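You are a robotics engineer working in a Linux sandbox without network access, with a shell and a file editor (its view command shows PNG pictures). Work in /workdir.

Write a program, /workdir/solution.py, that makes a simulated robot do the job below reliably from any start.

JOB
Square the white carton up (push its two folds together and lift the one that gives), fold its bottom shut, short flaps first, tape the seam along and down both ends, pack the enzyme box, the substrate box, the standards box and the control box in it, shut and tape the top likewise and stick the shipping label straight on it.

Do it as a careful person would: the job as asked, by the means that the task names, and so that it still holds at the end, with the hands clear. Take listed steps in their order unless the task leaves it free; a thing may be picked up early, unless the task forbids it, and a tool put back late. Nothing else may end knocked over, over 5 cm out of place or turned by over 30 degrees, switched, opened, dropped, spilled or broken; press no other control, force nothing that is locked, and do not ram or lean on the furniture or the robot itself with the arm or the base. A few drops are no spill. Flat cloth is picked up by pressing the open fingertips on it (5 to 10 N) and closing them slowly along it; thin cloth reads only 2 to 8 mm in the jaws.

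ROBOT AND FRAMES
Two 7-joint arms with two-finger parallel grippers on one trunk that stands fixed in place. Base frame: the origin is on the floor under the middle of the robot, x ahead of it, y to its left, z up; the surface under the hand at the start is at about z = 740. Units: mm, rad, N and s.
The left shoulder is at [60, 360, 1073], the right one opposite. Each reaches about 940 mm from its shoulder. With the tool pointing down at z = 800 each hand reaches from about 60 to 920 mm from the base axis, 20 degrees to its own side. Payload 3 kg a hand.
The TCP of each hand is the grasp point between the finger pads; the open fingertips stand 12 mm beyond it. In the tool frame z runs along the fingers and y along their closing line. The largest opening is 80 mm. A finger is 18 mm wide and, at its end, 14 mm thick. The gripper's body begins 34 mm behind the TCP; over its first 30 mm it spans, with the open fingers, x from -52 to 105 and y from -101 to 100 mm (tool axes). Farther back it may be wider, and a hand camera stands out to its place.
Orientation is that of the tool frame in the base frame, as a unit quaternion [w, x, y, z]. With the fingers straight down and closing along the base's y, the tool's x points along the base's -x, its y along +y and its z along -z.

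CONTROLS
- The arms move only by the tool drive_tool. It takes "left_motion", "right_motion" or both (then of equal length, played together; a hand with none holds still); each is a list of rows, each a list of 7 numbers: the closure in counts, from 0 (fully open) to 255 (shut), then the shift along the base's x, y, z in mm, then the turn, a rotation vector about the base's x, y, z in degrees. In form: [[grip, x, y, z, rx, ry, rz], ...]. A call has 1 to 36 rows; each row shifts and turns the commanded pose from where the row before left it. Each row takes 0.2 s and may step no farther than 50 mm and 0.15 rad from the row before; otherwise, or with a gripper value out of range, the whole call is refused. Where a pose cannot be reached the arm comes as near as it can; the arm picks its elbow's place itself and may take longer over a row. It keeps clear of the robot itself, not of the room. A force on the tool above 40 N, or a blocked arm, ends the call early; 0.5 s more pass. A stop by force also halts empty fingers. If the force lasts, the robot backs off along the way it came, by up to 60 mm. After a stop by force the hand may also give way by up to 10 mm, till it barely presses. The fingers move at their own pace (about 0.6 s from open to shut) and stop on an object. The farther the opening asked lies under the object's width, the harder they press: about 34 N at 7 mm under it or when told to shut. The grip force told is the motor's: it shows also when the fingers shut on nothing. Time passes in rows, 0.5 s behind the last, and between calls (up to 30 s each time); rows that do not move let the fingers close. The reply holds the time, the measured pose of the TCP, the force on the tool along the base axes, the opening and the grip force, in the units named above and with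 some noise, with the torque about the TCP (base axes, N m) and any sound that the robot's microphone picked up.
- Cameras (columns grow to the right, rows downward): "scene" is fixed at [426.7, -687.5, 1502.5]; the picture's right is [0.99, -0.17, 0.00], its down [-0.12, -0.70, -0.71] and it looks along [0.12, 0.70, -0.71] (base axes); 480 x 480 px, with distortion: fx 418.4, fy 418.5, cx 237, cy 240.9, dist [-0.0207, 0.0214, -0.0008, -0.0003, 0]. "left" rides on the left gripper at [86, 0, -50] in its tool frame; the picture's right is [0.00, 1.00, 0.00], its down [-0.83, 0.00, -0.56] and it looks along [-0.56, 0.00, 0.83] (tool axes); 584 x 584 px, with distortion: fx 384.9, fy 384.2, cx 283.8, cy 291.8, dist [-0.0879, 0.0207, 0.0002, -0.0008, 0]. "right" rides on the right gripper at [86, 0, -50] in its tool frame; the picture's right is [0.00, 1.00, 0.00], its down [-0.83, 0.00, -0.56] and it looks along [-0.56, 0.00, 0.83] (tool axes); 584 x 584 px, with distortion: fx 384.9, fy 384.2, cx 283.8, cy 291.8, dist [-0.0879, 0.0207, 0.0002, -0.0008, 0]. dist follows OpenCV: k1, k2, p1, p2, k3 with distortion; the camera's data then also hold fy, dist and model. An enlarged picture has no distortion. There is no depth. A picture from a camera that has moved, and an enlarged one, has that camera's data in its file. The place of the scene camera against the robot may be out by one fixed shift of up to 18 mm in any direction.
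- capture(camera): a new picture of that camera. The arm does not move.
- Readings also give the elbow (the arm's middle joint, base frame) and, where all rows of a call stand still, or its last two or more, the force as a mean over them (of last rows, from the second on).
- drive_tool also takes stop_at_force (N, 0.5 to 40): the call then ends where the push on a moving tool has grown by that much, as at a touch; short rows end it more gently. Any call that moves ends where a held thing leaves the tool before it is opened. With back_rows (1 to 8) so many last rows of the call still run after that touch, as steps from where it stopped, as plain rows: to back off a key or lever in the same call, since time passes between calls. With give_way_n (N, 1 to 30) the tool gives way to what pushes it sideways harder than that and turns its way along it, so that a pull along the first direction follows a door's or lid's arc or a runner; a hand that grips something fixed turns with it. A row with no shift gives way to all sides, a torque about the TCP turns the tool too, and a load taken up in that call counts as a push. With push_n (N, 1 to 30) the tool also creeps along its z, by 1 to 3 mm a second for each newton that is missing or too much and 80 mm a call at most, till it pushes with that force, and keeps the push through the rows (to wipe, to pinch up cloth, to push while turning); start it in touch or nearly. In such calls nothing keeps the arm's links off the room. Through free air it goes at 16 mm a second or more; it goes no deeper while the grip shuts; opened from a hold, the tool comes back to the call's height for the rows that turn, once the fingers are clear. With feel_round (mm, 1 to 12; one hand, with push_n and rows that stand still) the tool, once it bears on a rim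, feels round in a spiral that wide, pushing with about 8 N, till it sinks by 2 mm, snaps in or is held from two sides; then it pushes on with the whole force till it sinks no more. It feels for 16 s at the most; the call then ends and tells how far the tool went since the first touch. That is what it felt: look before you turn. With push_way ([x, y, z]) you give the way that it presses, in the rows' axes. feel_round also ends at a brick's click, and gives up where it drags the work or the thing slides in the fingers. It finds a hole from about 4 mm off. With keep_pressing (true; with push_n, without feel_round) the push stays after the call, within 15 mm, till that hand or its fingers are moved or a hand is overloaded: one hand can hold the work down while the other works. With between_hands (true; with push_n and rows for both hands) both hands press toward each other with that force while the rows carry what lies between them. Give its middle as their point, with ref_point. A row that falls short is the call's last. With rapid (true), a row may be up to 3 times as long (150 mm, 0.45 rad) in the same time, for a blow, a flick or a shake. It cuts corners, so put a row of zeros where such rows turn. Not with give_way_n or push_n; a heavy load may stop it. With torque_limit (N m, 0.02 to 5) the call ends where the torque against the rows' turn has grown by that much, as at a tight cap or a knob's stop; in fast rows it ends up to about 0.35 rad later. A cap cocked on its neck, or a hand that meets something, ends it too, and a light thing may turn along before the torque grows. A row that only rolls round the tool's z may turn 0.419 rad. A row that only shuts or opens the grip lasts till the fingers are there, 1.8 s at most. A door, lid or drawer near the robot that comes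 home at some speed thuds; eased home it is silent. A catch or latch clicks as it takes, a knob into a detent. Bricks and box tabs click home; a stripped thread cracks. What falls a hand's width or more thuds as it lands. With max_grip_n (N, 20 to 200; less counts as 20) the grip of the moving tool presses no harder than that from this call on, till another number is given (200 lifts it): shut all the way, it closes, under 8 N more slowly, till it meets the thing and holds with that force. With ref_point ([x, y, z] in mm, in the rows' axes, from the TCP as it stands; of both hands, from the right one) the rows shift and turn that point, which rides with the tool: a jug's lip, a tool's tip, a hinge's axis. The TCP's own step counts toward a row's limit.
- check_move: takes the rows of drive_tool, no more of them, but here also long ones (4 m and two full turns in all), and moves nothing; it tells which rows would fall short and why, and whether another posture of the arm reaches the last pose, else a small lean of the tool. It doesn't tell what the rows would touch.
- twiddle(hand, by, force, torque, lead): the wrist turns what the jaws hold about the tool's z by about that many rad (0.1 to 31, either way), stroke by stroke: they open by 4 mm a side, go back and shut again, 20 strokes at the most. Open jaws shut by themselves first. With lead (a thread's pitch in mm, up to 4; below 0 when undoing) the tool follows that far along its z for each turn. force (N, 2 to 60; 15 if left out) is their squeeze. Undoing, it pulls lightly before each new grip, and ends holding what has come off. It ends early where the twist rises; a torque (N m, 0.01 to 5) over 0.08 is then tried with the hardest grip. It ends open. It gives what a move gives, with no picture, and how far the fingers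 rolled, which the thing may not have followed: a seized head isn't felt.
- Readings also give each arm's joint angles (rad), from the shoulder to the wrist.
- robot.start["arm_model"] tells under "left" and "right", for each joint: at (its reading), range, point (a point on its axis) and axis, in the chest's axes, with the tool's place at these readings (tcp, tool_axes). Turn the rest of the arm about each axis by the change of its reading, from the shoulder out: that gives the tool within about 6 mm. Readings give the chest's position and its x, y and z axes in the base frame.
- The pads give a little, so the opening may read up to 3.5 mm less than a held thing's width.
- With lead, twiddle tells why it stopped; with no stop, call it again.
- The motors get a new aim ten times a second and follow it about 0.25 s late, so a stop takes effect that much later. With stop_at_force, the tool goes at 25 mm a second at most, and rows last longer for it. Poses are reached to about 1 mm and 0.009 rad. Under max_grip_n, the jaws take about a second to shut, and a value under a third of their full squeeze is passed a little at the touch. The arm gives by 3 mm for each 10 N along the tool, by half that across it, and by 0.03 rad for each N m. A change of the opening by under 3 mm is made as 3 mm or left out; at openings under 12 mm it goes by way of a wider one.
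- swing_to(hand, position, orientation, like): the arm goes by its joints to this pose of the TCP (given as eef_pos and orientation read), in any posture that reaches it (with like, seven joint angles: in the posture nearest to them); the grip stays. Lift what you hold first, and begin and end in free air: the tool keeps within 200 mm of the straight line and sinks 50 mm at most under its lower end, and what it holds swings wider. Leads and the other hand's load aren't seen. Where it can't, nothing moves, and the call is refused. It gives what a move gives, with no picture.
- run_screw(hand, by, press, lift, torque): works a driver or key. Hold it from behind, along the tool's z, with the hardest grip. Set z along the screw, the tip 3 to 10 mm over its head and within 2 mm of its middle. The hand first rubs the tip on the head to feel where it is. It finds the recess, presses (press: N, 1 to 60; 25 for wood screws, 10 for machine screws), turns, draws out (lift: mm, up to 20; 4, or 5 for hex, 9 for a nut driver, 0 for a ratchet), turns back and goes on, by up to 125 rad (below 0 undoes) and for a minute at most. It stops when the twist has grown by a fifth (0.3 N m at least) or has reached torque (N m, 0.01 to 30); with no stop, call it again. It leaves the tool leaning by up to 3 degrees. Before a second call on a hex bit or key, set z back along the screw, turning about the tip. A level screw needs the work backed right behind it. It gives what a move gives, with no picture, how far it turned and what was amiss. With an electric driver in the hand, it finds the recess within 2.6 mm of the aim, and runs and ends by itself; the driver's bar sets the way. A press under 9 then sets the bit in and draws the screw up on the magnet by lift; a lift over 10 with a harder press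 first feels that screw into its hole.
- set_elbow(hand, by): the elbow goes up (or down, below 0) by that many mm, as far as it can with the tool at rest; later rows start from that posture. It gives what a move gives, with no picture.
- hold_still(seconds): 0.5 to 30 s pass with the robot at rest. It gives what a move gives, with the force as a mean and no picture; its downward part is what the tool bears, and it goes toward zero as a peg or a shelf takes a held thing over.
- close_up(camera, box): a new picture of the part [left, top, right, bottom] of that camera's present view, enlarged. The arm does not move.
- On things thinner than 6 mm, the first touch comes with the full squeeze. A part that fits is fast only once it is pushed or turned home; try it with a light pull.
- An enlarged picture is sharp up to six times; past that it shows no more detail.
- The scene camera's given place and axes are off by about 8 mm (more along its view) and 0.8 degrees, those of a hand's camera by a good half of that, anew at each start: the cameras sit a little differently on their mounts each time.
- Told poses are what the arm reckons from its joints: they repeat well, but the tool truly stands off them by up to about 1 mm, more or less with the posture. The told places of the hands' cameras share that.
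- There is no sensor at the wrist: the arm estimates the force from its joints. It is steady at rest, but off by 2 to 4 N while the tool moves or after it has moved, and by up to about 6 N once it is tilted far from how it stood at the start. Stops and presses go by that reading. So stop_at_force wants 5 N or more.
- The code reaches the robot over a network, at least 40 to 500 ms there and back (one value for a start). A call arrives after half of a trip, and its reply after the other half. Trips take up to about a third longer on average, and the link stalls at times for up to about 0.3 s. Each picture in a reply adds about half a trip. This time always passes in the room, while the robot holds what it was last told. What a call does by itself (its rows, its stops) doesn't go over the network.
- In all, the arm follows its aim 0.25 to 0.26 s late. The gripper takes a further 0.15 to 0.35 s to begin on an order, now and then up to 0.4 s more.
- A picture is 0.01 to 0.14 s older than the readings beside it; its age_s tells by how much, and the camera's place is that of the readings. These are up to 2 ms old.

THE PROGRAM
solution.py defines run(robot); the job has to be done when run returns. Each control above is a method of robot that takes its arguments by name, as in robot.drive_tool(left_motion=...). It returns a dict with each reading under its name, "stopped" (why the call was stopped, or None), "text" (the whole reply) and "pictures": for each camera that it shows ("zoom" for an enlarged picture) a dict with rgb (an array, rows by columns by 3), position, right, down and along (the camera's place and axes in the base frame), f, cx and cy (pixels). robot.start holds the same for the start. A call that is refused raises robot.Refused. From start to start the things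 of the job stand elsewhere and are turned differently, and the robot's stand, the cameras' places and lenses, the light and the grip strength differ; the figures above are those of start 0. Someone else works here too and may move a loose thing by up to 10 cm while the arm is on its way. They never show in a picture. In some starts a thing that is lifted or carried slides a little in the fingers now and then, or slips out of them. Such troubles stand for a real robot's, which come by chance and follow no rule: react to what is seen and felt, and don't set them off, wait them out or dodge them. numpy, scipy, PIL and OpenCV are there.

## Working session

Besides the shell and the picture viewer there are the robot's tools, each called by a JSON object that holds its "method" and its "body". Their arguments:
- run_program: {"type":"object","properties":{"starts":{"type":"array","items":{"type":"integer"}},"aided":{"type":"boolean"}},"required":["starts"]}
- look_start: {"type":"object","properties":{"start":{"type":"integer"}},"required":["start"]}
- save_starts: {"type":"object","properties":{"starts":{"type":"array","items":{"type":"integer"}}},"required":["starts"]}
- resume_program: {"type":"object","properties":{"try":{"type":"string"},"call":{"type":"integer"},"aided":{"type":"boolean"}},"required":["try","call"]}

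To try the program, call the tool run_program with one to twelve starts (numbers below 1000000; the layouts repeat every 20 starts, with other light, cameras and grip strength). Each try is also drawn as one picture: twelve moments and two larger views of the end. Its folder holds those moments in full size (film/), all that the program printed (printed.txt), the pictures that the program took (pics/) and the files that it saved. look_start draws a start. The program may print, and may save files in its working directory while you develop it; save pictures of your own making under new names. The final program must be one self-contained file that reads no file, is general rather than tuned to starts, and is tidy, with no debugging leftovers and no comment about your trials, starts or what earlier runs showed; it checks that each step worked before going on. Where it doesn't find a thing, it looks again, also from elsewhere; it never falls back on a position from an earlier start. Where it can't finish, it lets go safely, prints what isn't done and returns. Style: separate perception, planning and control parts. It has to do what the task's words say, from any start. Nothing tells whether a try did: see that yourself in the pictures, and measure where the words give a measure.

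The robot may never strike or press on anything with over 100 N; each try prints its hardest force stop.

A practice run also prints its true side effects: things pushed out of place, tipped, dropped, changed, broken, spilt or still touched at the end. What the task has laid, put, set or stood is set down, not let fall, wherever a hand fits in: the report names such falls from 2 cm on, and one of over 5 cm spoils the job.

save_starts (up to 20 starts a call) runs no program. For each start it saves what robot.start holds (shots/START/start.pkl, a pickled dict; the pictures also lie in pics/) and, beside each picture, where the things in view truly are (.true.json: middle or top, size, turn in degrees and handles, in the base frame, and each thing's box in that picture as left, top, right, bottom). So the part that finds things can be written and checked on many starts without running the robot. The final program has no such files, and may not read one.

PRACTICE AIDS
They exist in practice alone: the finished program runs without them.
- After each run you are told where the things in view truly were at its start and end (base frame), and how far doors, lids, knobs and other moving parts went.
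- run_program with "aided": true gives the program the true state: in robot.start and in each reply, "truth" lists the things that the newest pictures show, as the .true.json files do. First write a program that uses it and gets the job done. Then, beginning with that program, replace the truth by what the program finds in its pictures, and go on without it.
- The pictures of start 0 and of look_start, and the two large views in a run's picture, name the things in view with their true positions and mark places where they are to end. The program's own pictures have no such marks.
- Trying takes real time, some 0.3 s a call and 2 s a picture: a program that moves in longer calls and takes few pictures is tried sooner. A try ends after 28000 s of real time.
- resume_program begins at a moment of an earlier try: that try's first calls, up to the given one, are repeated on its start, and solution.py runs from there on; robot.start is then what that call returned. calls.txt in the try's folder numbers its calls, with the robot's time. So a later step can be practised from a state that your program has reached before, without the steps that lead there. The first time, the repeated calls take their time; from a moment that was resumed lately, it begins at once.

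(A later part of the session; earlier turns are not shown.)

```bash
cd /workdir && sed -n 1,430p src/job.py
```

```text
class Job:
    """The steps of the job. Each ends with a check and can be begun again after a Trouble."""

    def __init__(self, robot):
        self.arms = Arms(robot)
        self.mounts = {hand: np.zeros(6) for hand in HANDS}
        self.workplace = self.tube = self.carton = self.gun = self.label = None
        self.boxes, self.packed = {}, {}
        self.retrying = False
        self.surveys = 0
        self.station = None         # of the gun's roller on the carton
        self.gun_slip = None        # while the gun is in the fingers
        self.label_grip = None      # once the label is in the fingers

    # ---- looking ----

    def view(self, hand):
        return View(self.arms.picture(hand), self.mounts[hand])

    def look(self, **poses):
        if self.label_grip:
            del poses["right"]
        self.arms.travel(**poses)
        return [self.view(hand) for hand in poses]

    def look_over_table(self):
        """Views of the whole table, from other places than last time."""
        poses = survey_poses(ahead=(0, -90, 40)[self.surveys % 3])
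        self.surveys += 1
        self.arms.rise(*HANDS)
        views = [view for left, right in poses for view in self.look(left=left, right=right)]
        self.arms.rest(*HANDS)
        return views

    def look_round(self, middle, find):
        """Finds the carton in both hands' views, from other places if the first don't show it."""
        self.arms.rise(*HANDS)
        views = self.look(**carton_view_poses(middle))
        self.arms.untwist()
        try:
            return find(views)
        except NotSeen:
            return find(self.look(**carton_view_poses(middle, other=True)))

    def track(self, place, hover, find):
        """Looks closely where a thing last was and follows it if it has been moved. If it isn't
        there, the whole table is searched."""
        table = self.workplace.table
        for _ in range(4):
            def nearby(points):
                return table.holds(points) & (np.linalg.norm(place.to_own(points)[..., :2], axis=-1) < 170)

            try:
                found = find(self.look(**hover(place)), nearby)
            except NotSeen:
                found = find(self.look_over_table(), table.holds)
            if found.near(place, 30, 181):
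                return found
            place = found
        raise Trouble("a thing isn't found where it seemed to be")

    def locate_tube(self, **expected):
        tube = self.tube = replace(self.tube, **expected)
        middle = tube.at() + 85 * tube.wall_direction(tube.corner)
        self.tube = self.look_round(middle, lambda views: find_tube(views, tube))
        return self.tube

    def locate_carton(self, guess=None, **expected):
        guess = replace(guess or self.carton, **expected)
        self.carton = self.look_round(guess.lid(up=-20), lambda views: find_carton(views, guess))
        return self.carton

    def find_loose_box(self, name, views, allowed):
        def beside_gun(points):
            return allowed(points) & (abs(self.gun.to_own(points)[..., :2]) > (200, 110)).any(-1)

        return find_box(views, name, beside_gun)

    def locate_box(self, name, R=None):
        def hover(box):
            return {"left": Pose(box.at(up=165), box_grasp(box, box.size).R if R is None else R, 80)}

        self.boxes[name] = self.track(self.boxes[name], hover, partial(self.find_loose_box, name))
        return self.boxes[name]

    def locate_gun(self):
        self.arms.rest(*HANDS)
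        self.gun = self.track(self.gun, gun_view_poses, find_gun)
        self.arms.rest("left")
        return self.gun

    def locate_label(self):
        def hover(label):
            top = label.at(up=FEEDER_HEIGHT)
            return {"right": viewing(top + (-90, 0, 260), top)}

        self.arms.rest(*HANDS)
        self.label = self.track(self.label, hover, find_label)
        return self.label

    def survey(self):
        views = self.look_over_table()
        self.mounts = fit_mounts([views[0::2], views[1::2]])
        views = [view.remounted(self.mounts[hand]) for view, hand in zip(views, itertools.cycle(HANDS))]
        table = find_table(views)
        self.gun = find_gun(views, table.holds)
        self.workplace = Workplace(table, self.gun)
        self.tube = search_tube(views, table)
        self.label = find_label(views, table.holds)
        self.boxes = {name: self.find_loose_box(name, views, table.holds) for name in BOX_SIZES}

    # ---- making room ----

    @contextmanager
    def holding_box(self, name, grasp):
        """Grips the box. After a Trouble it is set down again where it was taken."""
        arms = self.arms
        arms.reach(left=shifted(grasp, 50 * Z))
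        arms.move_one("left", grasp, gentle=True)
        arms.set_opening("left", 0)
        try:
            if abs(arms.width("left") + 1.5 - self.boxes[name].size[1]) > 4:
                raise Trouble(f"the {name} box isn't in the fingers")
            yield
        except Trouble:
            if arms.still_holds("left"):
                if level_distance(arms.aim["left"].p, grasp.p) > 10:
                    arms.rise("left")
                    arms.reach(left=Pose(grasp.p + 220 * Z, grasp.R))
                arms.set_down("left", shifted(grasp, Z), 15)
            arms.set_opening("left", grasp.opening)
            raise

    def slide_box(self, name, pull):
        box = self.boxes[name]
        on_top = Pose(box.at(up=box.size[2] + PAD), DOWN, 0)
        self.arms.drag("left", [on_top, shifted(on_top, pull)], 115)
        self.boxes[name] = replace(box, x=box.x + pull[0], y=box.y + pull[1])

    def park_boxes(self):
        arms = self.arms
        while move := next_parking_move(self.workplace, self.boxes):
            name, slot = move
            box = self.locate_box(name)
            pull = forward_pull(self.workplace, self.tube, self.boxes, name)
            if pull is not None:
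                self.slide_box(name, pull)
                box = self.locate_box(name)
            grasp, goal = box_grasp(box, box.size), box_grasp(slot, box.size)
            with self.holding_box(name, grasp):
                arms.move_one("left", Pose(grasp.p + 55 * Z), Pose(goal.p + 55 * Z, goal.R), step=25)
                arms.set_down("left", shifted(goal, Z), 15)
            arms.set_opening("left", goal.opening)
            arms.shift("left", 130 * Z)
            self.boxes[name] = Box(slot.x, slot.y, slot.yaw, box.size)

    def lay_down(self, name):
        arms, box = self.arms, self.boxes[name]
        grasp, path = laying_down_path(box)
        with self.holding_box(name, grasp):
            arms.move_one("left", *path, Pose(), step=6)
        self.note("laid down")
        arms.set_opening("left", grasp.opening)
        arms.shift("left", 130 * Z)
        self.boxes[name] = replace(box, size=BOX_SIZES[name])

    def ready_box(self, name):
        """Finds the box, and brings it back into line if it has been moved or has fallen."""
        for _ in range(4):
            box = self.locate_box(name, leaning(rot(Z, 15) @ Y, -10))
            if not any(box.near(slot, 15, 15, 180) for slot in self.workplace.slots):
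                self.park_boxes()
            elif box.on_end:
                self.lay_down(name)
            else:
                return box
        raise Trouble(f"the {name} box doesn't lie ready")

    # ---- setting the carton up ----

    def drag_flat(self, tube, goal):
        arms = self.arms
        left, right = dragging_poses(tube, 110)
        arms.reach(left=left, right=right)
        arms.move_both([dragging_poses(tube, 20)], step=25)
        arms.move_both([dragging_poses(tube, 8)], step=3)
        self.note("drag")
        off_gun = replace(tube, y=max(tube.y + 15, goal.y))
        arms.move_both([dragging_poses(off_gun.towards(goal, share), 8) for share in np.linspace(0, 1, 16)], step=12)
        arms.move_both([dragging_poses(goal, 8), dragging_poses(goal, 40)], step=15)

    def place_flat(self):
        goal = self.workplace.lying
        for _ in range(3):
            if self.locate_tube().near(goal, 12, 4):
                return
            self.drag_flat(self.tube, goal)
            self.tube = Tube(goal.x, goal.y, goal.yaw)
        raise Trouble("the flat carton doesn't lie where there is room")

    def square_up(self):
        """Pushes the folds together. The left hand does most of the way, to spare the right one's reach."""
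        arms, start = self.arms, self.tube
        first = min(start.corner, 80)
        tube = self.tube = start.towards(self.workplace.squared)

        def at_folds(corner, gap=0.0):
            now = start.towards(tube, (cos(first) - cos(corner)) / (cos(first) - cos(88)))
            return fold_stop_pose(now, corner, gap), fold_lift_pose(now, corner, gap)

        left, right = at_folds(first, 14)
        arms.reach(left=shifted(left, 180 * Z), right=shifted(right, 110 * Z))
        arms.move_both([(shifted(left, 8 * Z), shifted(right, 8 * Z))], step=15)
        arms.move_both([(left, right)], step=2)
        self.note("down")
        arms.move_both([at_folds(first)], step=2)
        arms.move_both([at_folds(corner) for corner in (8, 14, 20, 30, 45, 60, 70, 80, 88) if corner > first],
                       step=6, turn=3)
        arms.move_one("right", upper_wall_pose(tube, 88, -2), step=2)
        self.note("press")
        arms.shift("left", 16 * tube.across - 4 * Z, step=1.5)
        arms.move_one("left", Pose(arms.aim["left"].p + 20 * tube.across + 50 * Z),
                      Pose(tube.at(0, 300, 280), leaning(tube.across, 0)), step=20)
        # The creases spring back, so they are bent as far past square and held there.
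        over = [upper_wall_pose(tube, corner, -3) for corner in np.linspace(88, 134, 20)]
        arms.move_one("right", *over)
        arms.wait(20)
        self.note("over")
        arms.move_one("right", *over[::-1])
        arms.shift("right", 20 * Z, step=5)
        if abs(self.locate_tube(corner=90).corner - 90) > 14:
            raise Trouble("the carton doesn't stand square")

    def stand_bottom_up(self):
        arms, tube, goal = self.arms, self.tube, self.workplace.standing
        path = standing_up_path(tube, goal)
        arms.rest(*HANDS)
        ahead = opened(shifted(path[0], -50 * tube.along), 40)
        arms.move_one("right", Pose(ahead.p + 130 * Z), exact=False)
        arms.travel(right=shifted(ahead, 130 * Z))
        self.note("ahead")
        arms.keep_posture("right", shifted(ahead, 170 * Z), POINTING_AHEAD, 1.3)
        arms.reach(right=shifted(ahead, 70 * Z))
        arms.move_one("right", ahead, path[0], Pose(), step=15)
        with self.pinching_flap("right"):
            self.note("pinch")
            arms.move_one("right", *path)
            self.note("stood")
        self.locate_carton(Carton(goal.x, goal.y, goal.yaw, RIM_BOTTOM_UP))

    @contextmanager
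    def pinching_flap(self, hand):
        self.arms.set_opening(hand, 0)
        try:
            if not 1.5 < self.arms.width(hand) < 8:
                raise Trouble("the flap isn't in the fingers")
            yield
        finally:
            self.arms.set_opening(hand, 40)

    # ---- folding ----

    def spread_long_flaps(self):
        arms, carton = self.arms, self.carton

        def both(*numbers):
            return [spreading_pose(carton, side, *numbers) for side in (1, -1)]

        left, right = both(0, 140, -60)
        arms.reach(left=left, right=right)
        arms.move_both([both(0, 118, 18), both(0, 68, 18)], step=15)
        arms.move_both([both(angle) for angle in (*range(0, -86, -5), -85, -85, -85, -85)])
        self.note("spread")
        arms.move_both([both(angle) for angle in range(-80, -29, -10)] + [both(-30, 160)])
        carton = self.locate_carton(left=-46, right=-46)
        if max(carton.left, carton.right) > -30:
            raise Trouble("the long flaps don't stay spread")

    def open_near_flap(self):
        """Bends it out of the packing arm's way, while the other hand holds the far flap."""
        arms, carton = self.arms, self.carton
        pinch = Pose(carton.at(HALF_LENGTH, 15, carton.rim + 68), leaning(carton.across, 8), 40)
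        above = shifted(pinch, 50 * Z), near_flap_opening_pose(carton, 0, 115, 8)
        aside = shifted(above[0], 170 * carton.across), shifted(above[1], -170 * carton.across)
        arms.move_both([aside], exact=False)
        arms.reach(left=above[0], right=above[1])
        arms.move_both([(pinch, near_flap_opening_pose(carton, 0, 68, 8))], step=12)
        angles = (*range(0, -76, -5), *[-75] * 5, -60, -45, -30)
        with self.pinching_flap("left"):
            arms.move_one("right", *(near_flap_opening_pose(carton, angle) for angle in angles))
            self.note("near flap")
        arms.move_both([above, aside], exact=False)
        if self.locate_carton(near_flap=-40).near_flap > -25:
            raise Trouble("the near flap doesn't stay open")

    def fold_short_flaps(self, near_angle):
        """Bends them far in and holds them there, so that they spring back only to about level."""
        arms, carton = self.arms, self.carton
        lag = min(carton.near_flap, 0)
        if self.retrying and min(carton.near_flap - 0.5 * near_angle, carton.far_flap - 78) > 0:
            return

        def both(angle, *numbers):
            return (short_flap_pose(carton, 1, angle, *numbers),
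                    short_flap_pose(carton, -1, min(angle + lag * np.interp(angle, (0, 90), (1, 0)), near_angle), *numbers))

        left, right = both(0, 110, 10)
        arms.reach_side_by_side(left=left, right=right)
        self.note("ready")
        arms.move_both([both(0, 50, 10), both(0, 50, 2)], step=12)
        arms.move_both([both(angle) for angle in range(5, 156, 5)])
        arms.wait(6)
        self.note("short")
        arms.move_both([both(angle) for angle in range(150, 84, -10)])
        left, right = (shifted(pose, 120 * Z + 40 * end * carton.along) for pose, end in zip(both(90), (1, -1)))
        arms.move_both([(left, right), (shifted(left, 200 * carton.across), shifted(right, -200 * carton.across))],
                       exact=False)
        carton = self.locate_carton(near_flap=0.6 * near_angle, far_flap=90)
        if min(carton.near_flap, carton.far_flap) < 55:
            raise Trouble("the short flaps don't stay folded")

    def approach_long_flaps(self, along, **sides):
        carton = self.carton
        outside = {hand: long_flap_pose(carton, side, along, -48, 35) for hand, side in sides.items()}
        self.arms.reach(**{hand: shifted(pose, 120 * Z + 15 * sides[hand] * carton.across)
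                           for hand, pose in outside.items()})
        self.arms.move(step=15, **{hand: [shifted(pose, 12 * sides[hand] * carton.across),
                                          long_flap_pose(carton, sides[hand], along, -48, 8)]
                                   for hand, pose in outside.items()})

    def turn_long_flaps(self, along, angles, **sides):
        self.arms.move(**{hand: [long_flap_pose(self.carton, side, along, angle) for angle in angles]
                          for hand, side in sides.items()})

    def fold_long_flaps(self):
        arms, carton = self.arms, self.carton
        shutting, along = range(-45, 91, 3), 0
        if carton.rim == RIM_BOTTOM_UP:
            self.approach_long_flaps(along, left=1, right=-1)
            self.turn_long_flaps(along, shutting, left=1, right=-1)
        else:
            # The near flap stands up too far to be passed, so it is held down for the first.
            along = -62
            holding = Pose(carton.lid(-90, -40, PAD - CARD), leaning(-carton.across, 0), 50)
            arms.reach(right=shifted(holding, 110 * Z))
            arms.move_one("right", shifted(holding, 25 * Z), shifted(holding, 4 * Z), step=15)
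            arms.move_one("right", shifted(holding, -7 * Z), step=2)
            self.note("rim")
            self.approach_long_flaps(along, left=1)
            self.turn_long_flaps(along, shutting, left=1)
            arms.shift("right", 15 * Z, step=5)
            arms.move_one("right", shifted(holding, 120 * Z), shifted(holding, 120 * Z - 150 * carton.across))
            self.approach_long_flaps(along, right=-1)
            self.turn_long_flaps(along, shutting, right=-1)
        arms.wait(6)
        self.note("long")
        self.turn_long_flaps(along, range(90, 30, -5), left=1, right=-1)
        arms.move_both([[Pose(arms.aim[hand].p + 70 * Z + 150 * side * carton.across)
                         for hand, side in zip(HANDS, (1, -1))]], exact=False)
        carton = self.locate_carton(left=53, right=53)
        if min(carton.left, carton.right) < 35:
            raise Trouble("the long flaps don't stay folded")

    # ---- taping ----

    def bring_carton(self, goal):
        for _ in range(3):
            if self.carton.near(goal, 25, 6):
                return
            self.arms.rest(*HANDS)
            self.arms.drag("left", carton_sliding_path(self.carton, goal), 110)
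            self.locate_carton(self.carton.towards(goal))
            self.arms.rest(*HANDS)

    def pull_gun(self):
        gun, spot = self.gun, self.workplace.gun_spot
        self.gun = replace(gun, x=min(spot.x, 540), y=min(gun.y, spot.y + 40))
        hand = min(HANDS, key=lambda side: level_distance(gun.to_base(GUN_ROLL), SHOULDER[side]))
        self.arms.drag(hand, gun_pulling_path(gun, self.gun, hand), 150)

    def relay_gun(self):
        arms, gun, spot, home = self.arms, self.gun, self.workplace.gun_spot, self.workplace.gun
        if gun.rest == "plate" and abs(gun.yaw) < 115:
            goal, (grasp, *path) = home, gun_sliding_path(gun, spot, home)
        else:
            goal, (grasp, *path) = spot, (gun_tipping_path if gun.on_edge else gun_relaying_path)(gun, spot)
        above = Pose(vec(*grasp.p[:2], TABLE_Z + 290), grasp.R, 60)
        arms.move_one("right", Pose(R=rot(Z, WRIST_MIDDLE) @ DOWN), above, exact=False)
        arms.reach(right=above)
        arms.move_one("right", shifted(grasp, 12 * Z), gentle=True)
        arms.set_down("right", grasp, 7)
        arms.set_opening("right", 0)
        self.note("relay")
        try:
            arms.move_one("right", *path, step=15, turn=5, exact=False)
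            self.note("relaid")
            self.gun = goal
        finally:
            arms.set_opening("right", 70)
            arms.back_off("right")

    def gun_lies_ready(self):
        with suppress(NotSeen):
            return self.workplace.has_ready(self.locate_gun())
        return False

    def ready_gun(self):
        """Lays the gun back in its place if it has been moved or has fallen."""
        for _ in range(5):
            if self.gun_lies_ready():
                self.bring_carton(self.workplace.standing)
                return
            aside = self.workplace.aside_from(self.gun)
            if self.carton.y < aside.y - 25:
                self.bring_carton(aside)
            self.locate_gun()
            self.arms.rest("right")
            if level_distance(self.gun.to_base(GUN_HANDLE_END), SHOULDER["right"]) > 740:
                self.pull_gun()
            else:
                self.relay_gun()
        raise Trouble("the tape gun doesn't come to lie in its place")

    def take_gun(self):
        arms = self.arms
        arms.rest("right")
        self.gun = find_gun(self.look(**gun_view_poses(self.gun)), self.workplace.table.holds)
        if not self.workplace.has_ready(self.gun):
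            raise Trouble("the tape gun doesn't lie ready")
```

```bash
cd /workdir && sed -n 430,824p src/job.py
```

```text
            raise Trouble("the tape gun doesn't lie ready")
        grasp = gun_grasp(self.gun)
        arms.reach(right=shifted(grasp, 40 * Z))
        arms.move_one("right", shifted(grasp, 12 * Z), step=10)
        arms.set_down("right", grasp, 4)
        arms.set_opening("right", 0)
        if abs(arms.width("right") - 1 - GUN_HANDLE_WIDTH) > 4:
            arms.set_opening("right", grasp.opening)
            raise Trouble("the tape gun isn't in the fingers")
        self.gun_slip = np.zeros(2)
        self.note("gripped")
        arms.move_one("right", *gun_raising_path(self.gun, self.workplace.gun))
        self.note("raised")

    def put_gun_back(self):
        """Lays it where it first lay."""
        arms, home = self.arms, self.workplace.gun
        above, *path, lying = gun_raising_path(home, home)[::-1]
        arms.move_one("right", Pose(vec(*above.p[:2], max(arms.aim["right"].p[2], above.p[2])), above.R),
                      step=30, exact=False)
        arms.reach(right=above)
        try:
            arms.move_one("right", *path, step=10, turn=4.5)
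            arms.set_down("right", lying, 25, turn=2)
        finally:
            self.note("laid")
            self.gun, self.gun_slip = home, None
            arms.set_opening("right", 60)

    def roll(self, *stations, **options):
        """Leads the roller through stations of (along, up, lean, twist), turning about it."""
        path = []
        for station in stations:
            station = np.pad(vec(station), (0, 4 - len(station)))
            count = int(abs(station[2] - self.station[2]) / 3) + 2
            path += [taping_pose(self.carton, self.gun_slip, *s) for s in np.linspace(self.station, station, count)[1:]]
            self.station = station
        self.arms.move_one("right", *path, **options)

    def bear_on(self, station_at, normal, force):
        """Goes deeper by the millimetre till the roller presses with this force; returns how deep."""
        unloaded = self.arms.force("right")
        for depth in range(1, 20):
            self.roll(station_at(depth))
            if (self.arms.force("right") - unloaded) @ normal > force:
                return depth
        raise Trouble("the roller doesn't meet the carton")

    def hold_flaps_down(self):
        arms, path = self.arms, holding_down_path(self.carton)
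        arms.reach(left=shifted(path[0], 45 * Z))
        unloaded = arms.force("left")
        arms.move_one("left", *path, step=10)
        self.note("touching")
        arms.press_down("left", 15, unloaded)
        self.note(f"held {arms.aim['left'].p[2]-path[-1].p[2]:.1f}")
        view = self.look(right=carton_view_poses(self.carton.lid(up=-20))["right"])
        with suppress(NotSeen):
            self.carton = self.carton.towards(find_carton(view, replace(self.carton, left=90, right=90)))

    def aim_roller(self):
        """Shows the roller to the left camera behind the far edge and brings it in line with the seam."""
        arms, carton = self.arms, self.carton
        self.station = vec(155, 24, 0, 0)
        behind = taping_pose(carton, self.gun_slip, *self.station)
        arms.move_one("right", Pose(vec(behind.p[0] - 60, arms.aim["right"].p[1], behind.p[2] + 30)), step=30, exact=False)
        for tolerance in (4, 4, 6, 8):
            arms.reach(right=taping_pose(carton, self.gun_slip, *self.station))
            offset = roller_offset(self.view("left"), carton.lid(155, 0, 24), carton.across)
            if abs(offset).max() < tolerance:
                return
            self.gun_slip += offset
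        raise Trouble("the roller doesn't come in line with the seam")

    def check_rips(self, least):
        """The tape is heard to rip off the roll for each length that is laid."""
        if self.arms.sounds.count("rip") < least:
            raise Trouble("the tape doesn't stick")

    def tape_far_end(self):
        """Up the far wall. The handle yields in the pads, so the hand keeps closing in."""
        self.arms.sounds = ""
        self.roll((142, -TAIL), step=20)
        self.note("free")
        self.roll((124, -TAIL), (118, -4), step=3)
        self.note("up")
        self.check_rips(2)
        self.roll((118, 17), step=3)
        self.note("edge")

    def tape_along(self, unstrained):
        """Along the seam, the left hand moving out of the way once the tape holds the flaps."""
        arms, carton = self.arms, self.carton
        start = 118 - 3.2 * gun_twist(arms.width("right") - unstrained)
        self.roll((start, 17, -10), step=4, turn=3)
        up = 16 - self.bear_on(lambda depth: (start, 16 - depth, -10), Z, 7.5)
        self.note(f"top {up}")
        self.roll((45, up - 0.5, -10), step=8)
        self.note("top")
        self.check_rips(5)
        arms.shift("left", 30 * Z, step=5)
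        arms.shift("left", 10 * Z + 230 * carton.across, step=25, exact=False)
        self.roll((-113, up - 0.5, -8), (-113, up - 0.5, -8), (-119, up + 7, -8), step=8)
        self.note("end")

    def tape_near_end(self, unstrained):
        """Over the edge with the handle upright, down the wall with it level, and tilted to cut."""
        arms, carton = self.arms, self.carton
        self.roll((-130, 15, 5), (-139, 9, 25), (-142, 6, 80), step=4, turn=3)
        arms.take_aim_from_readings("right")
        astride_tape = press_pose(carton.lid(60), -carton.along, 0, 80)
        arms.move_one("left", shifted(astride_tape, 30 * Z + 230 * carton.across), exact=False)
        arms.reach(left=shifted(astride_tape, 20 * Z))
        arms.move_one("left", shifted(astride_tape, -6 * Z), step=4)
        twist = gun_twist(arms.width("right") - unstrained)
        self.roll((-140, -9, 80, twist), step=4)
        self.note("round")
        wall = self.bear_on(lambda depth: (depth - 139, -9, 80, twist), -carton.along, 6) - 139
        self.note(f"wall {wall}")
        self.roll((wall + 1.5, -TAIL, 80, twist), step=3)
        self.note("near wall")
        twist = gun_twist(arms.width("right") - unstrained)
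        self.roll((wall - 2, -TAIL, 50, twist), turn=3)
        arms.sounds = ""
        for lean in range(44, 28, -3):
            self.roll(*[(wall - 2, -TAIL, lean, twist)] * 2, turn=1.5)
            if "snap" in arms.sounds:
                break
        self.note(f"cut {lean}")
        self.roll((-175, -TAIL, 40), step=8)

    def seam_is_taped(self):
        carton = self.carton
        if min(carton.left, carton.right) < 70 or min(tape_cover(self.look(**end_view_poses(carton)), carton)) < 0.85:
            return False
        self.carton = replace(carton, left=90, right=90)
        return True

    def tape_seam(self):
        arms = self.arms
        if self.retrying:
            taped = self.seam_is_taped()
            arms.rest(*HANDS)
            self.ready_gun()
            if taped:
                return
        self.hold_flaps_down()
        self.take_gun()
        unstrained = arms.width("right")
        self.aim_roller()
        self.tape_far_end()
        self.tape_along(unstrained)
        self.tape_near_end(unstrained)
        arms.shift("left", 20 * Z, step=5)
        arms.shift("left", 40 * Z + 200 * self.carton.across, exact=False)
        self.roll((-175, 60, 30), step=30, exact=False)
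        self.put_gun_back()
        if not self.gun_lies_ready():
            raise Trouble("the tape gun doesn't lie in its place")
        self.locate_carton(left=90, right=90)
        if not self.seam_is_taped():
            raise Trouble("the tape doesn't cover the seam and both ends")

    def turn_over(self):
        arms, carton, goal = self.arms, self.carton, self.workplace.standing
        if carton.rim == RIM_UPRIGHT:
            return
        start, end = carton.at(up=109), goal.at(up=80)
        high = (start + end) / 2 * (1, 1, 0) + (TABLE_Z + 185) * Z

        def both(middle, roll, gap):
            turn = (goal.yaw - carton.yaw) * roll / 180
            return [squeezing_pose(carton, side, middle, roll, gap, turn) for side in (1, -1)]

        left, right = both(start + 150 * Z, 0, 70)
        arms.rest(*HANDS)
        arms.reach(left=left, right=right)
        arms.move_both([both(start, 0, 25)], step=25)
        arms.move_both([both(start, 0, -3.5)], step=3)
        self.note("squeeze")
        way = np.transpose([start + 30 * Z, high, high, end + 25 * Z])
        try:
            arms.move_both([both(vec([np.interp(roll, (0, 40, 130, 180), part) for part in way]), roll, -3.5)
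                            for roll in range(0, 181, 6)], step=15)
        except Trouble:
            arms.move_both([both(high, 90, -3.5), both(high, 0, -3.5), both(start, 0, -3.5)], step=15, exact=False)
            raise
        self.carton = Carton(goal.x, goal.y, goal.yaw, RIM_UPRIGHT)
        with suppress(Trouble):
            arms.move_both([both(end - 0.5 * Z, 180, -3.5)] * 3, step=4)
        arms.move_both([both(end, 180, 10)], step=4)
        arms.move_both([both(end + 30 * Z, 180, 60)]
                       + [both(end + 220 * Z, roll, 120) for roll in (180, 120, 60, 0)], exact=False)
        self.locate_carton()

    # ---- packing ----

    def reach_over_carton(self, pose):
        """Above a pose in the carton, with the elbow up so that the forearm will clear the flaps."""
        self.arms.reach(left=pose._replace(p=vec(*pose.p[:2], TABLE_Z + 255)))
        self.arms.raise_left_elbow()
        self.note("above")

    def put_in(self, name):
        arms, carton, box = self.arms, self.carton, self.ready_box(name)
        berth = free_berth(carton, name, box.size, self.packed.values())
        grasp, goal = packing_grasp(box, berth), packing_pose(carton, box.size, berth)
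        entry = shifted(goal, 35 * Z + (5, -6)[berth.row] * carton.along)
        arms.reach(left=shifted(grasp, 150 * Z))
        with self.holding_box(name, grasp):
            arms.move_one("left", *lifting_path(box, grasp), step=18)
            self.reach_over_carton(entry)
            arms.move_one("left", shifted(entry, 25 * Z), step=15)
            arms.move_one("left", entry, shifted(goal, 22 * Z), step=5, gentle=True)
            arms.set_down("left", goal, 14)
        self.note(f"down {tuple(vars(berth).values())}")
        arms.set_opening("left", box.size[1] + (24, 12)[berth.row])
        arms.move_one("left", entry, step=8)
        arms.shift("left", 180 * Z, step=25)

    def lies_inside(self, name):
        self.locate_carton()
        self.arms.rest("right")
        views = [view for pose in inside_view_poses(self.carton) for view in self.look(left=pose)]
        try:
            self.packed[name] = find_box(views, name, self.carton.holds, 5)
        except NotSeen:
            return False
        self.boxes.pop(name, None)
        return True

    def pack(self, name):
        arms = self.arms
        if not (self.retrying and self.lies_inside(name)):
            arms.rest(*HANDS)
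            self.put_in(name)
            if not self.lies_inside(name):
                raise Trouble(f"the {name} box isn't in the carton")
        for _ in range(3):
            path = nudging_path(self.carton, name, self.packed[name])
            if path:
                self.reach_over_carton(path[0])
                arms.move_one("left", path[0], step=15)
                arms.move_one("left", *path, step=6, turn=4, gentle=True)
                arms.shift("left", 180 * Z, step=25)
                self.lies_inside(name)

    # ---- labelling ----

    def turn_for_label(self):
        arms, carton = self.arms, self.carton
        goal = replace(self.workplace.standing, yaw=LabelGrip.suited_to(self.label).carton_yaw)
        if carton.near(goal, 60, 15):
            return
        left, right = turning_poses(carton, 40)
        arms.rest(*HANDS)
        arms.move_both([(shifted(left, vec(0, 120, 100)), shifted(right, vec(0, -120, 100)))], exact=False)
        arms.reach(left=left, right=right)
        way = [carton.towards(goal, share) for share in np.linspace(0, 1, 25)]
        arms.move_both([turning_poses(carton, 5)], step=10)
        arms.move_both([turning_poses(carton, -4)], step=1.5)
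        self.note("turning")
        arms.move_both([turning_poses(place, -4) for place in way] + [turning_poses(way[-1], up) for up in (-4, 20)], step=8)
        if not self.locate_carton(way[-1]).near(goal, 60, 15):
            raise Trouble("the carton didn't turn along")

    def pinch_label(self):
        """The label's end sticks to the pad that bends it up, so the hand backs off as it closes."""
        arms, label = self.arms, self.locate_label()
        grip = replace(LabelGrip.suited_to(label), side=1 if self.carton.yaw > 40 else -1)
        start, *closing = grip.pinching_path(label)
        arms.move_one("right", Pose(vec(520, -420, TABLE_Z + 260), DOWN, start.opening), exact=False)
        arms.reach(right=shifted(start, 100 * Z))
        arms.move_one("right", shifted(start, 25 * Z - 8 * label.along), shifted(start, -8 * label.along), start, step=10)
        self.note("at label")
        self.label_grip = grip
        with suppress(Trouble):
            arms.move_one("right", *(pose for pose in closing for _ in range(2)))
        self.note("closing")
        arms.set_opening("right", 0)
        self.note("pinched")

    def peel_label(self):
        arms = self.arms
        if not self.label_grip:
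            self.pinch_label()
            arms.shift("right", 35 * Z - 8 * self.label.along, step=3)
            arms.shift("right", 110 * Z + 30 * self.label.along, step=10, exact=False)
            self.note("peeled")
        else:
            arms.travel(right=shifted(self.label_grip.pinching_path(self.label)[-1], 145 * Z + 22 * self.label.along))
        if label_lies_at([self.view("right")], self.label):
            self.label_grip = None
            raise Trouble("the label is still on the feeder")

    def stick_label(self):
        arms, carton, grip = self.arms, self.carton, self.label_grip
        arms.move_one("right", Pose(vec(580, arms.aim["right"].p[1] + 100, TABLE_Z + 300)),
                      grip.over(carton, -20, 170, 30), exact=False)
        arms.reach(right=grip.over(carton, -20, 100, 30))
        arms.wait(1)
        self.note("over")
        arms.move_one("right", *(grip.over(carton, *numbers) for numbers in ((-22, 84, 30), (-28, 76, 35), (-34, 63, 42))),
                      step=3, turn=2)
        self.note("draped")

        def press(along, up):
            return grip.pressing_pose(carton, along, up)

        arms.reach(left=shifted(press(90, 150), 100 * Y))
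        arms.reach(left=press(75, 45))
        arms.move_one("left", press(47, 15), press(47, 4), step=4)
        # From here on the label sticks to the carton, so it has to be let go even after a stop.
        with suppress(Trouble):
            arms.move_both([(press(47, -3), grip.over(carton, -31, 58, 42))] * 3, step=3)
        self.note("pinned")
        with suppress(Trouble):
            arms.set_opening("right", 16)
        arms.shift("right", -45 * carton.along, step=3)
        self.note("off")
        arms.shift("right", vec(0, -150, 100), exact=False)
        for along in (28, 10, -10, -28, -47):
            arms.shift("left", 18 * Z)
            arms.move_one("left", press(along, 15), press(along, -3), Pose(), step=5)
        self.note("pressed")
        arms.rest(*HANDS)
        arms.travel(**carton_view_poses(carton.lid()))
        if print_cover([self.view(hand) for hand in HANDS], carton, LABEL_ACROSS) < 0.05:
            raise Trouble("the label isn't on the carton")

    # ---- the whole ----

    def withdraw(self):
        """Puts the gun down and takes the hands clear: first out from under any flap, then up."""
        arms = self.arms
        arms.wait(0.5)
        arms.take_aim_from_readings(*HANDS)
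        if self.gun_slip is not None and arms.still_holds("right"):
            arms.move_one("right", Pose(vec(*arms.aim["right"].p[:2], self.carton.lid(up=250)[2])), step=15, exact=False)
            self.put_gun_back()
        self.gun_slip = None
        for hand in HANDS:
            pose = arms.aim[hand]
            if self.carton:
                under_flap = not self.carton.holds(pose.p) and level_distance(pose.p, self.carton.at()) < 220
            else:
                under_flap = abs(pose.R[2, 2]) < 0.5
            if under_flap:
                arms.back_off(hand)
        arms.rest(*HANDS)

    def attempt(self, step):
        """Does a step; after a Trouble it looks how things stand and begins again."""
        for tried in range(TRIES):
            self.retrying = tried > 0
            try:
                if self.retrying:
                    self.withdraw()
                    if self.carton:
                        self.locate_carton()
                    elif self.tube:
                        self.locate_tube()
                step()
                return True
            except (Trouble, ValueError, cv2.error) as trouble:
                print(f"Trouble: {trouble}.")
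        return False

    def steps(self):
        def closing(face, near_angle):
            return [(f"fold the short flaps of the {face}", partial(self.fold_short_flaps, near_angle)),
                    (f"fold the long flaps of the {face}", self.fold_long_flaps),
                    (f"tape the {face}", self.tape_seam)]

        return [("find the things", self.survey), ("line the boxes up", self.park_boxes),
                ("bring the flat carton to hand", self.place_flat), ("square it up", self.square_up),
                ("stand it bottom up", self.stand_bottom_up), ("spread the bottom's flaps", self.spread_long_flaps),
                *closing("bottom", 155),
                ("turn the carton over", self.turn_over), ("spread the top's flaps", self.spread_long_flaps),
                ("open the near flap", self.open_near_flap),
                *((f"pack the {name} box", partial(self.pack, name)) for name in BOX_SIZES),
                *closing("top", 124),
                ("turn the carton for the label", self.turn_for_label), ("peel the label off", self.peel_label),
                ("stick the label on", self.stick_label)]


def run(robot):
    job = Job(robot)
    steps = job.steps()
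    while steps and job.attempt(steps[0][1]):
        del steps[0]
    with suppress(Trouble):
        job.withdraw()
    print("Not done: " + "; ".join(name for name, _ in steps) if steps else "The job is done.")
```

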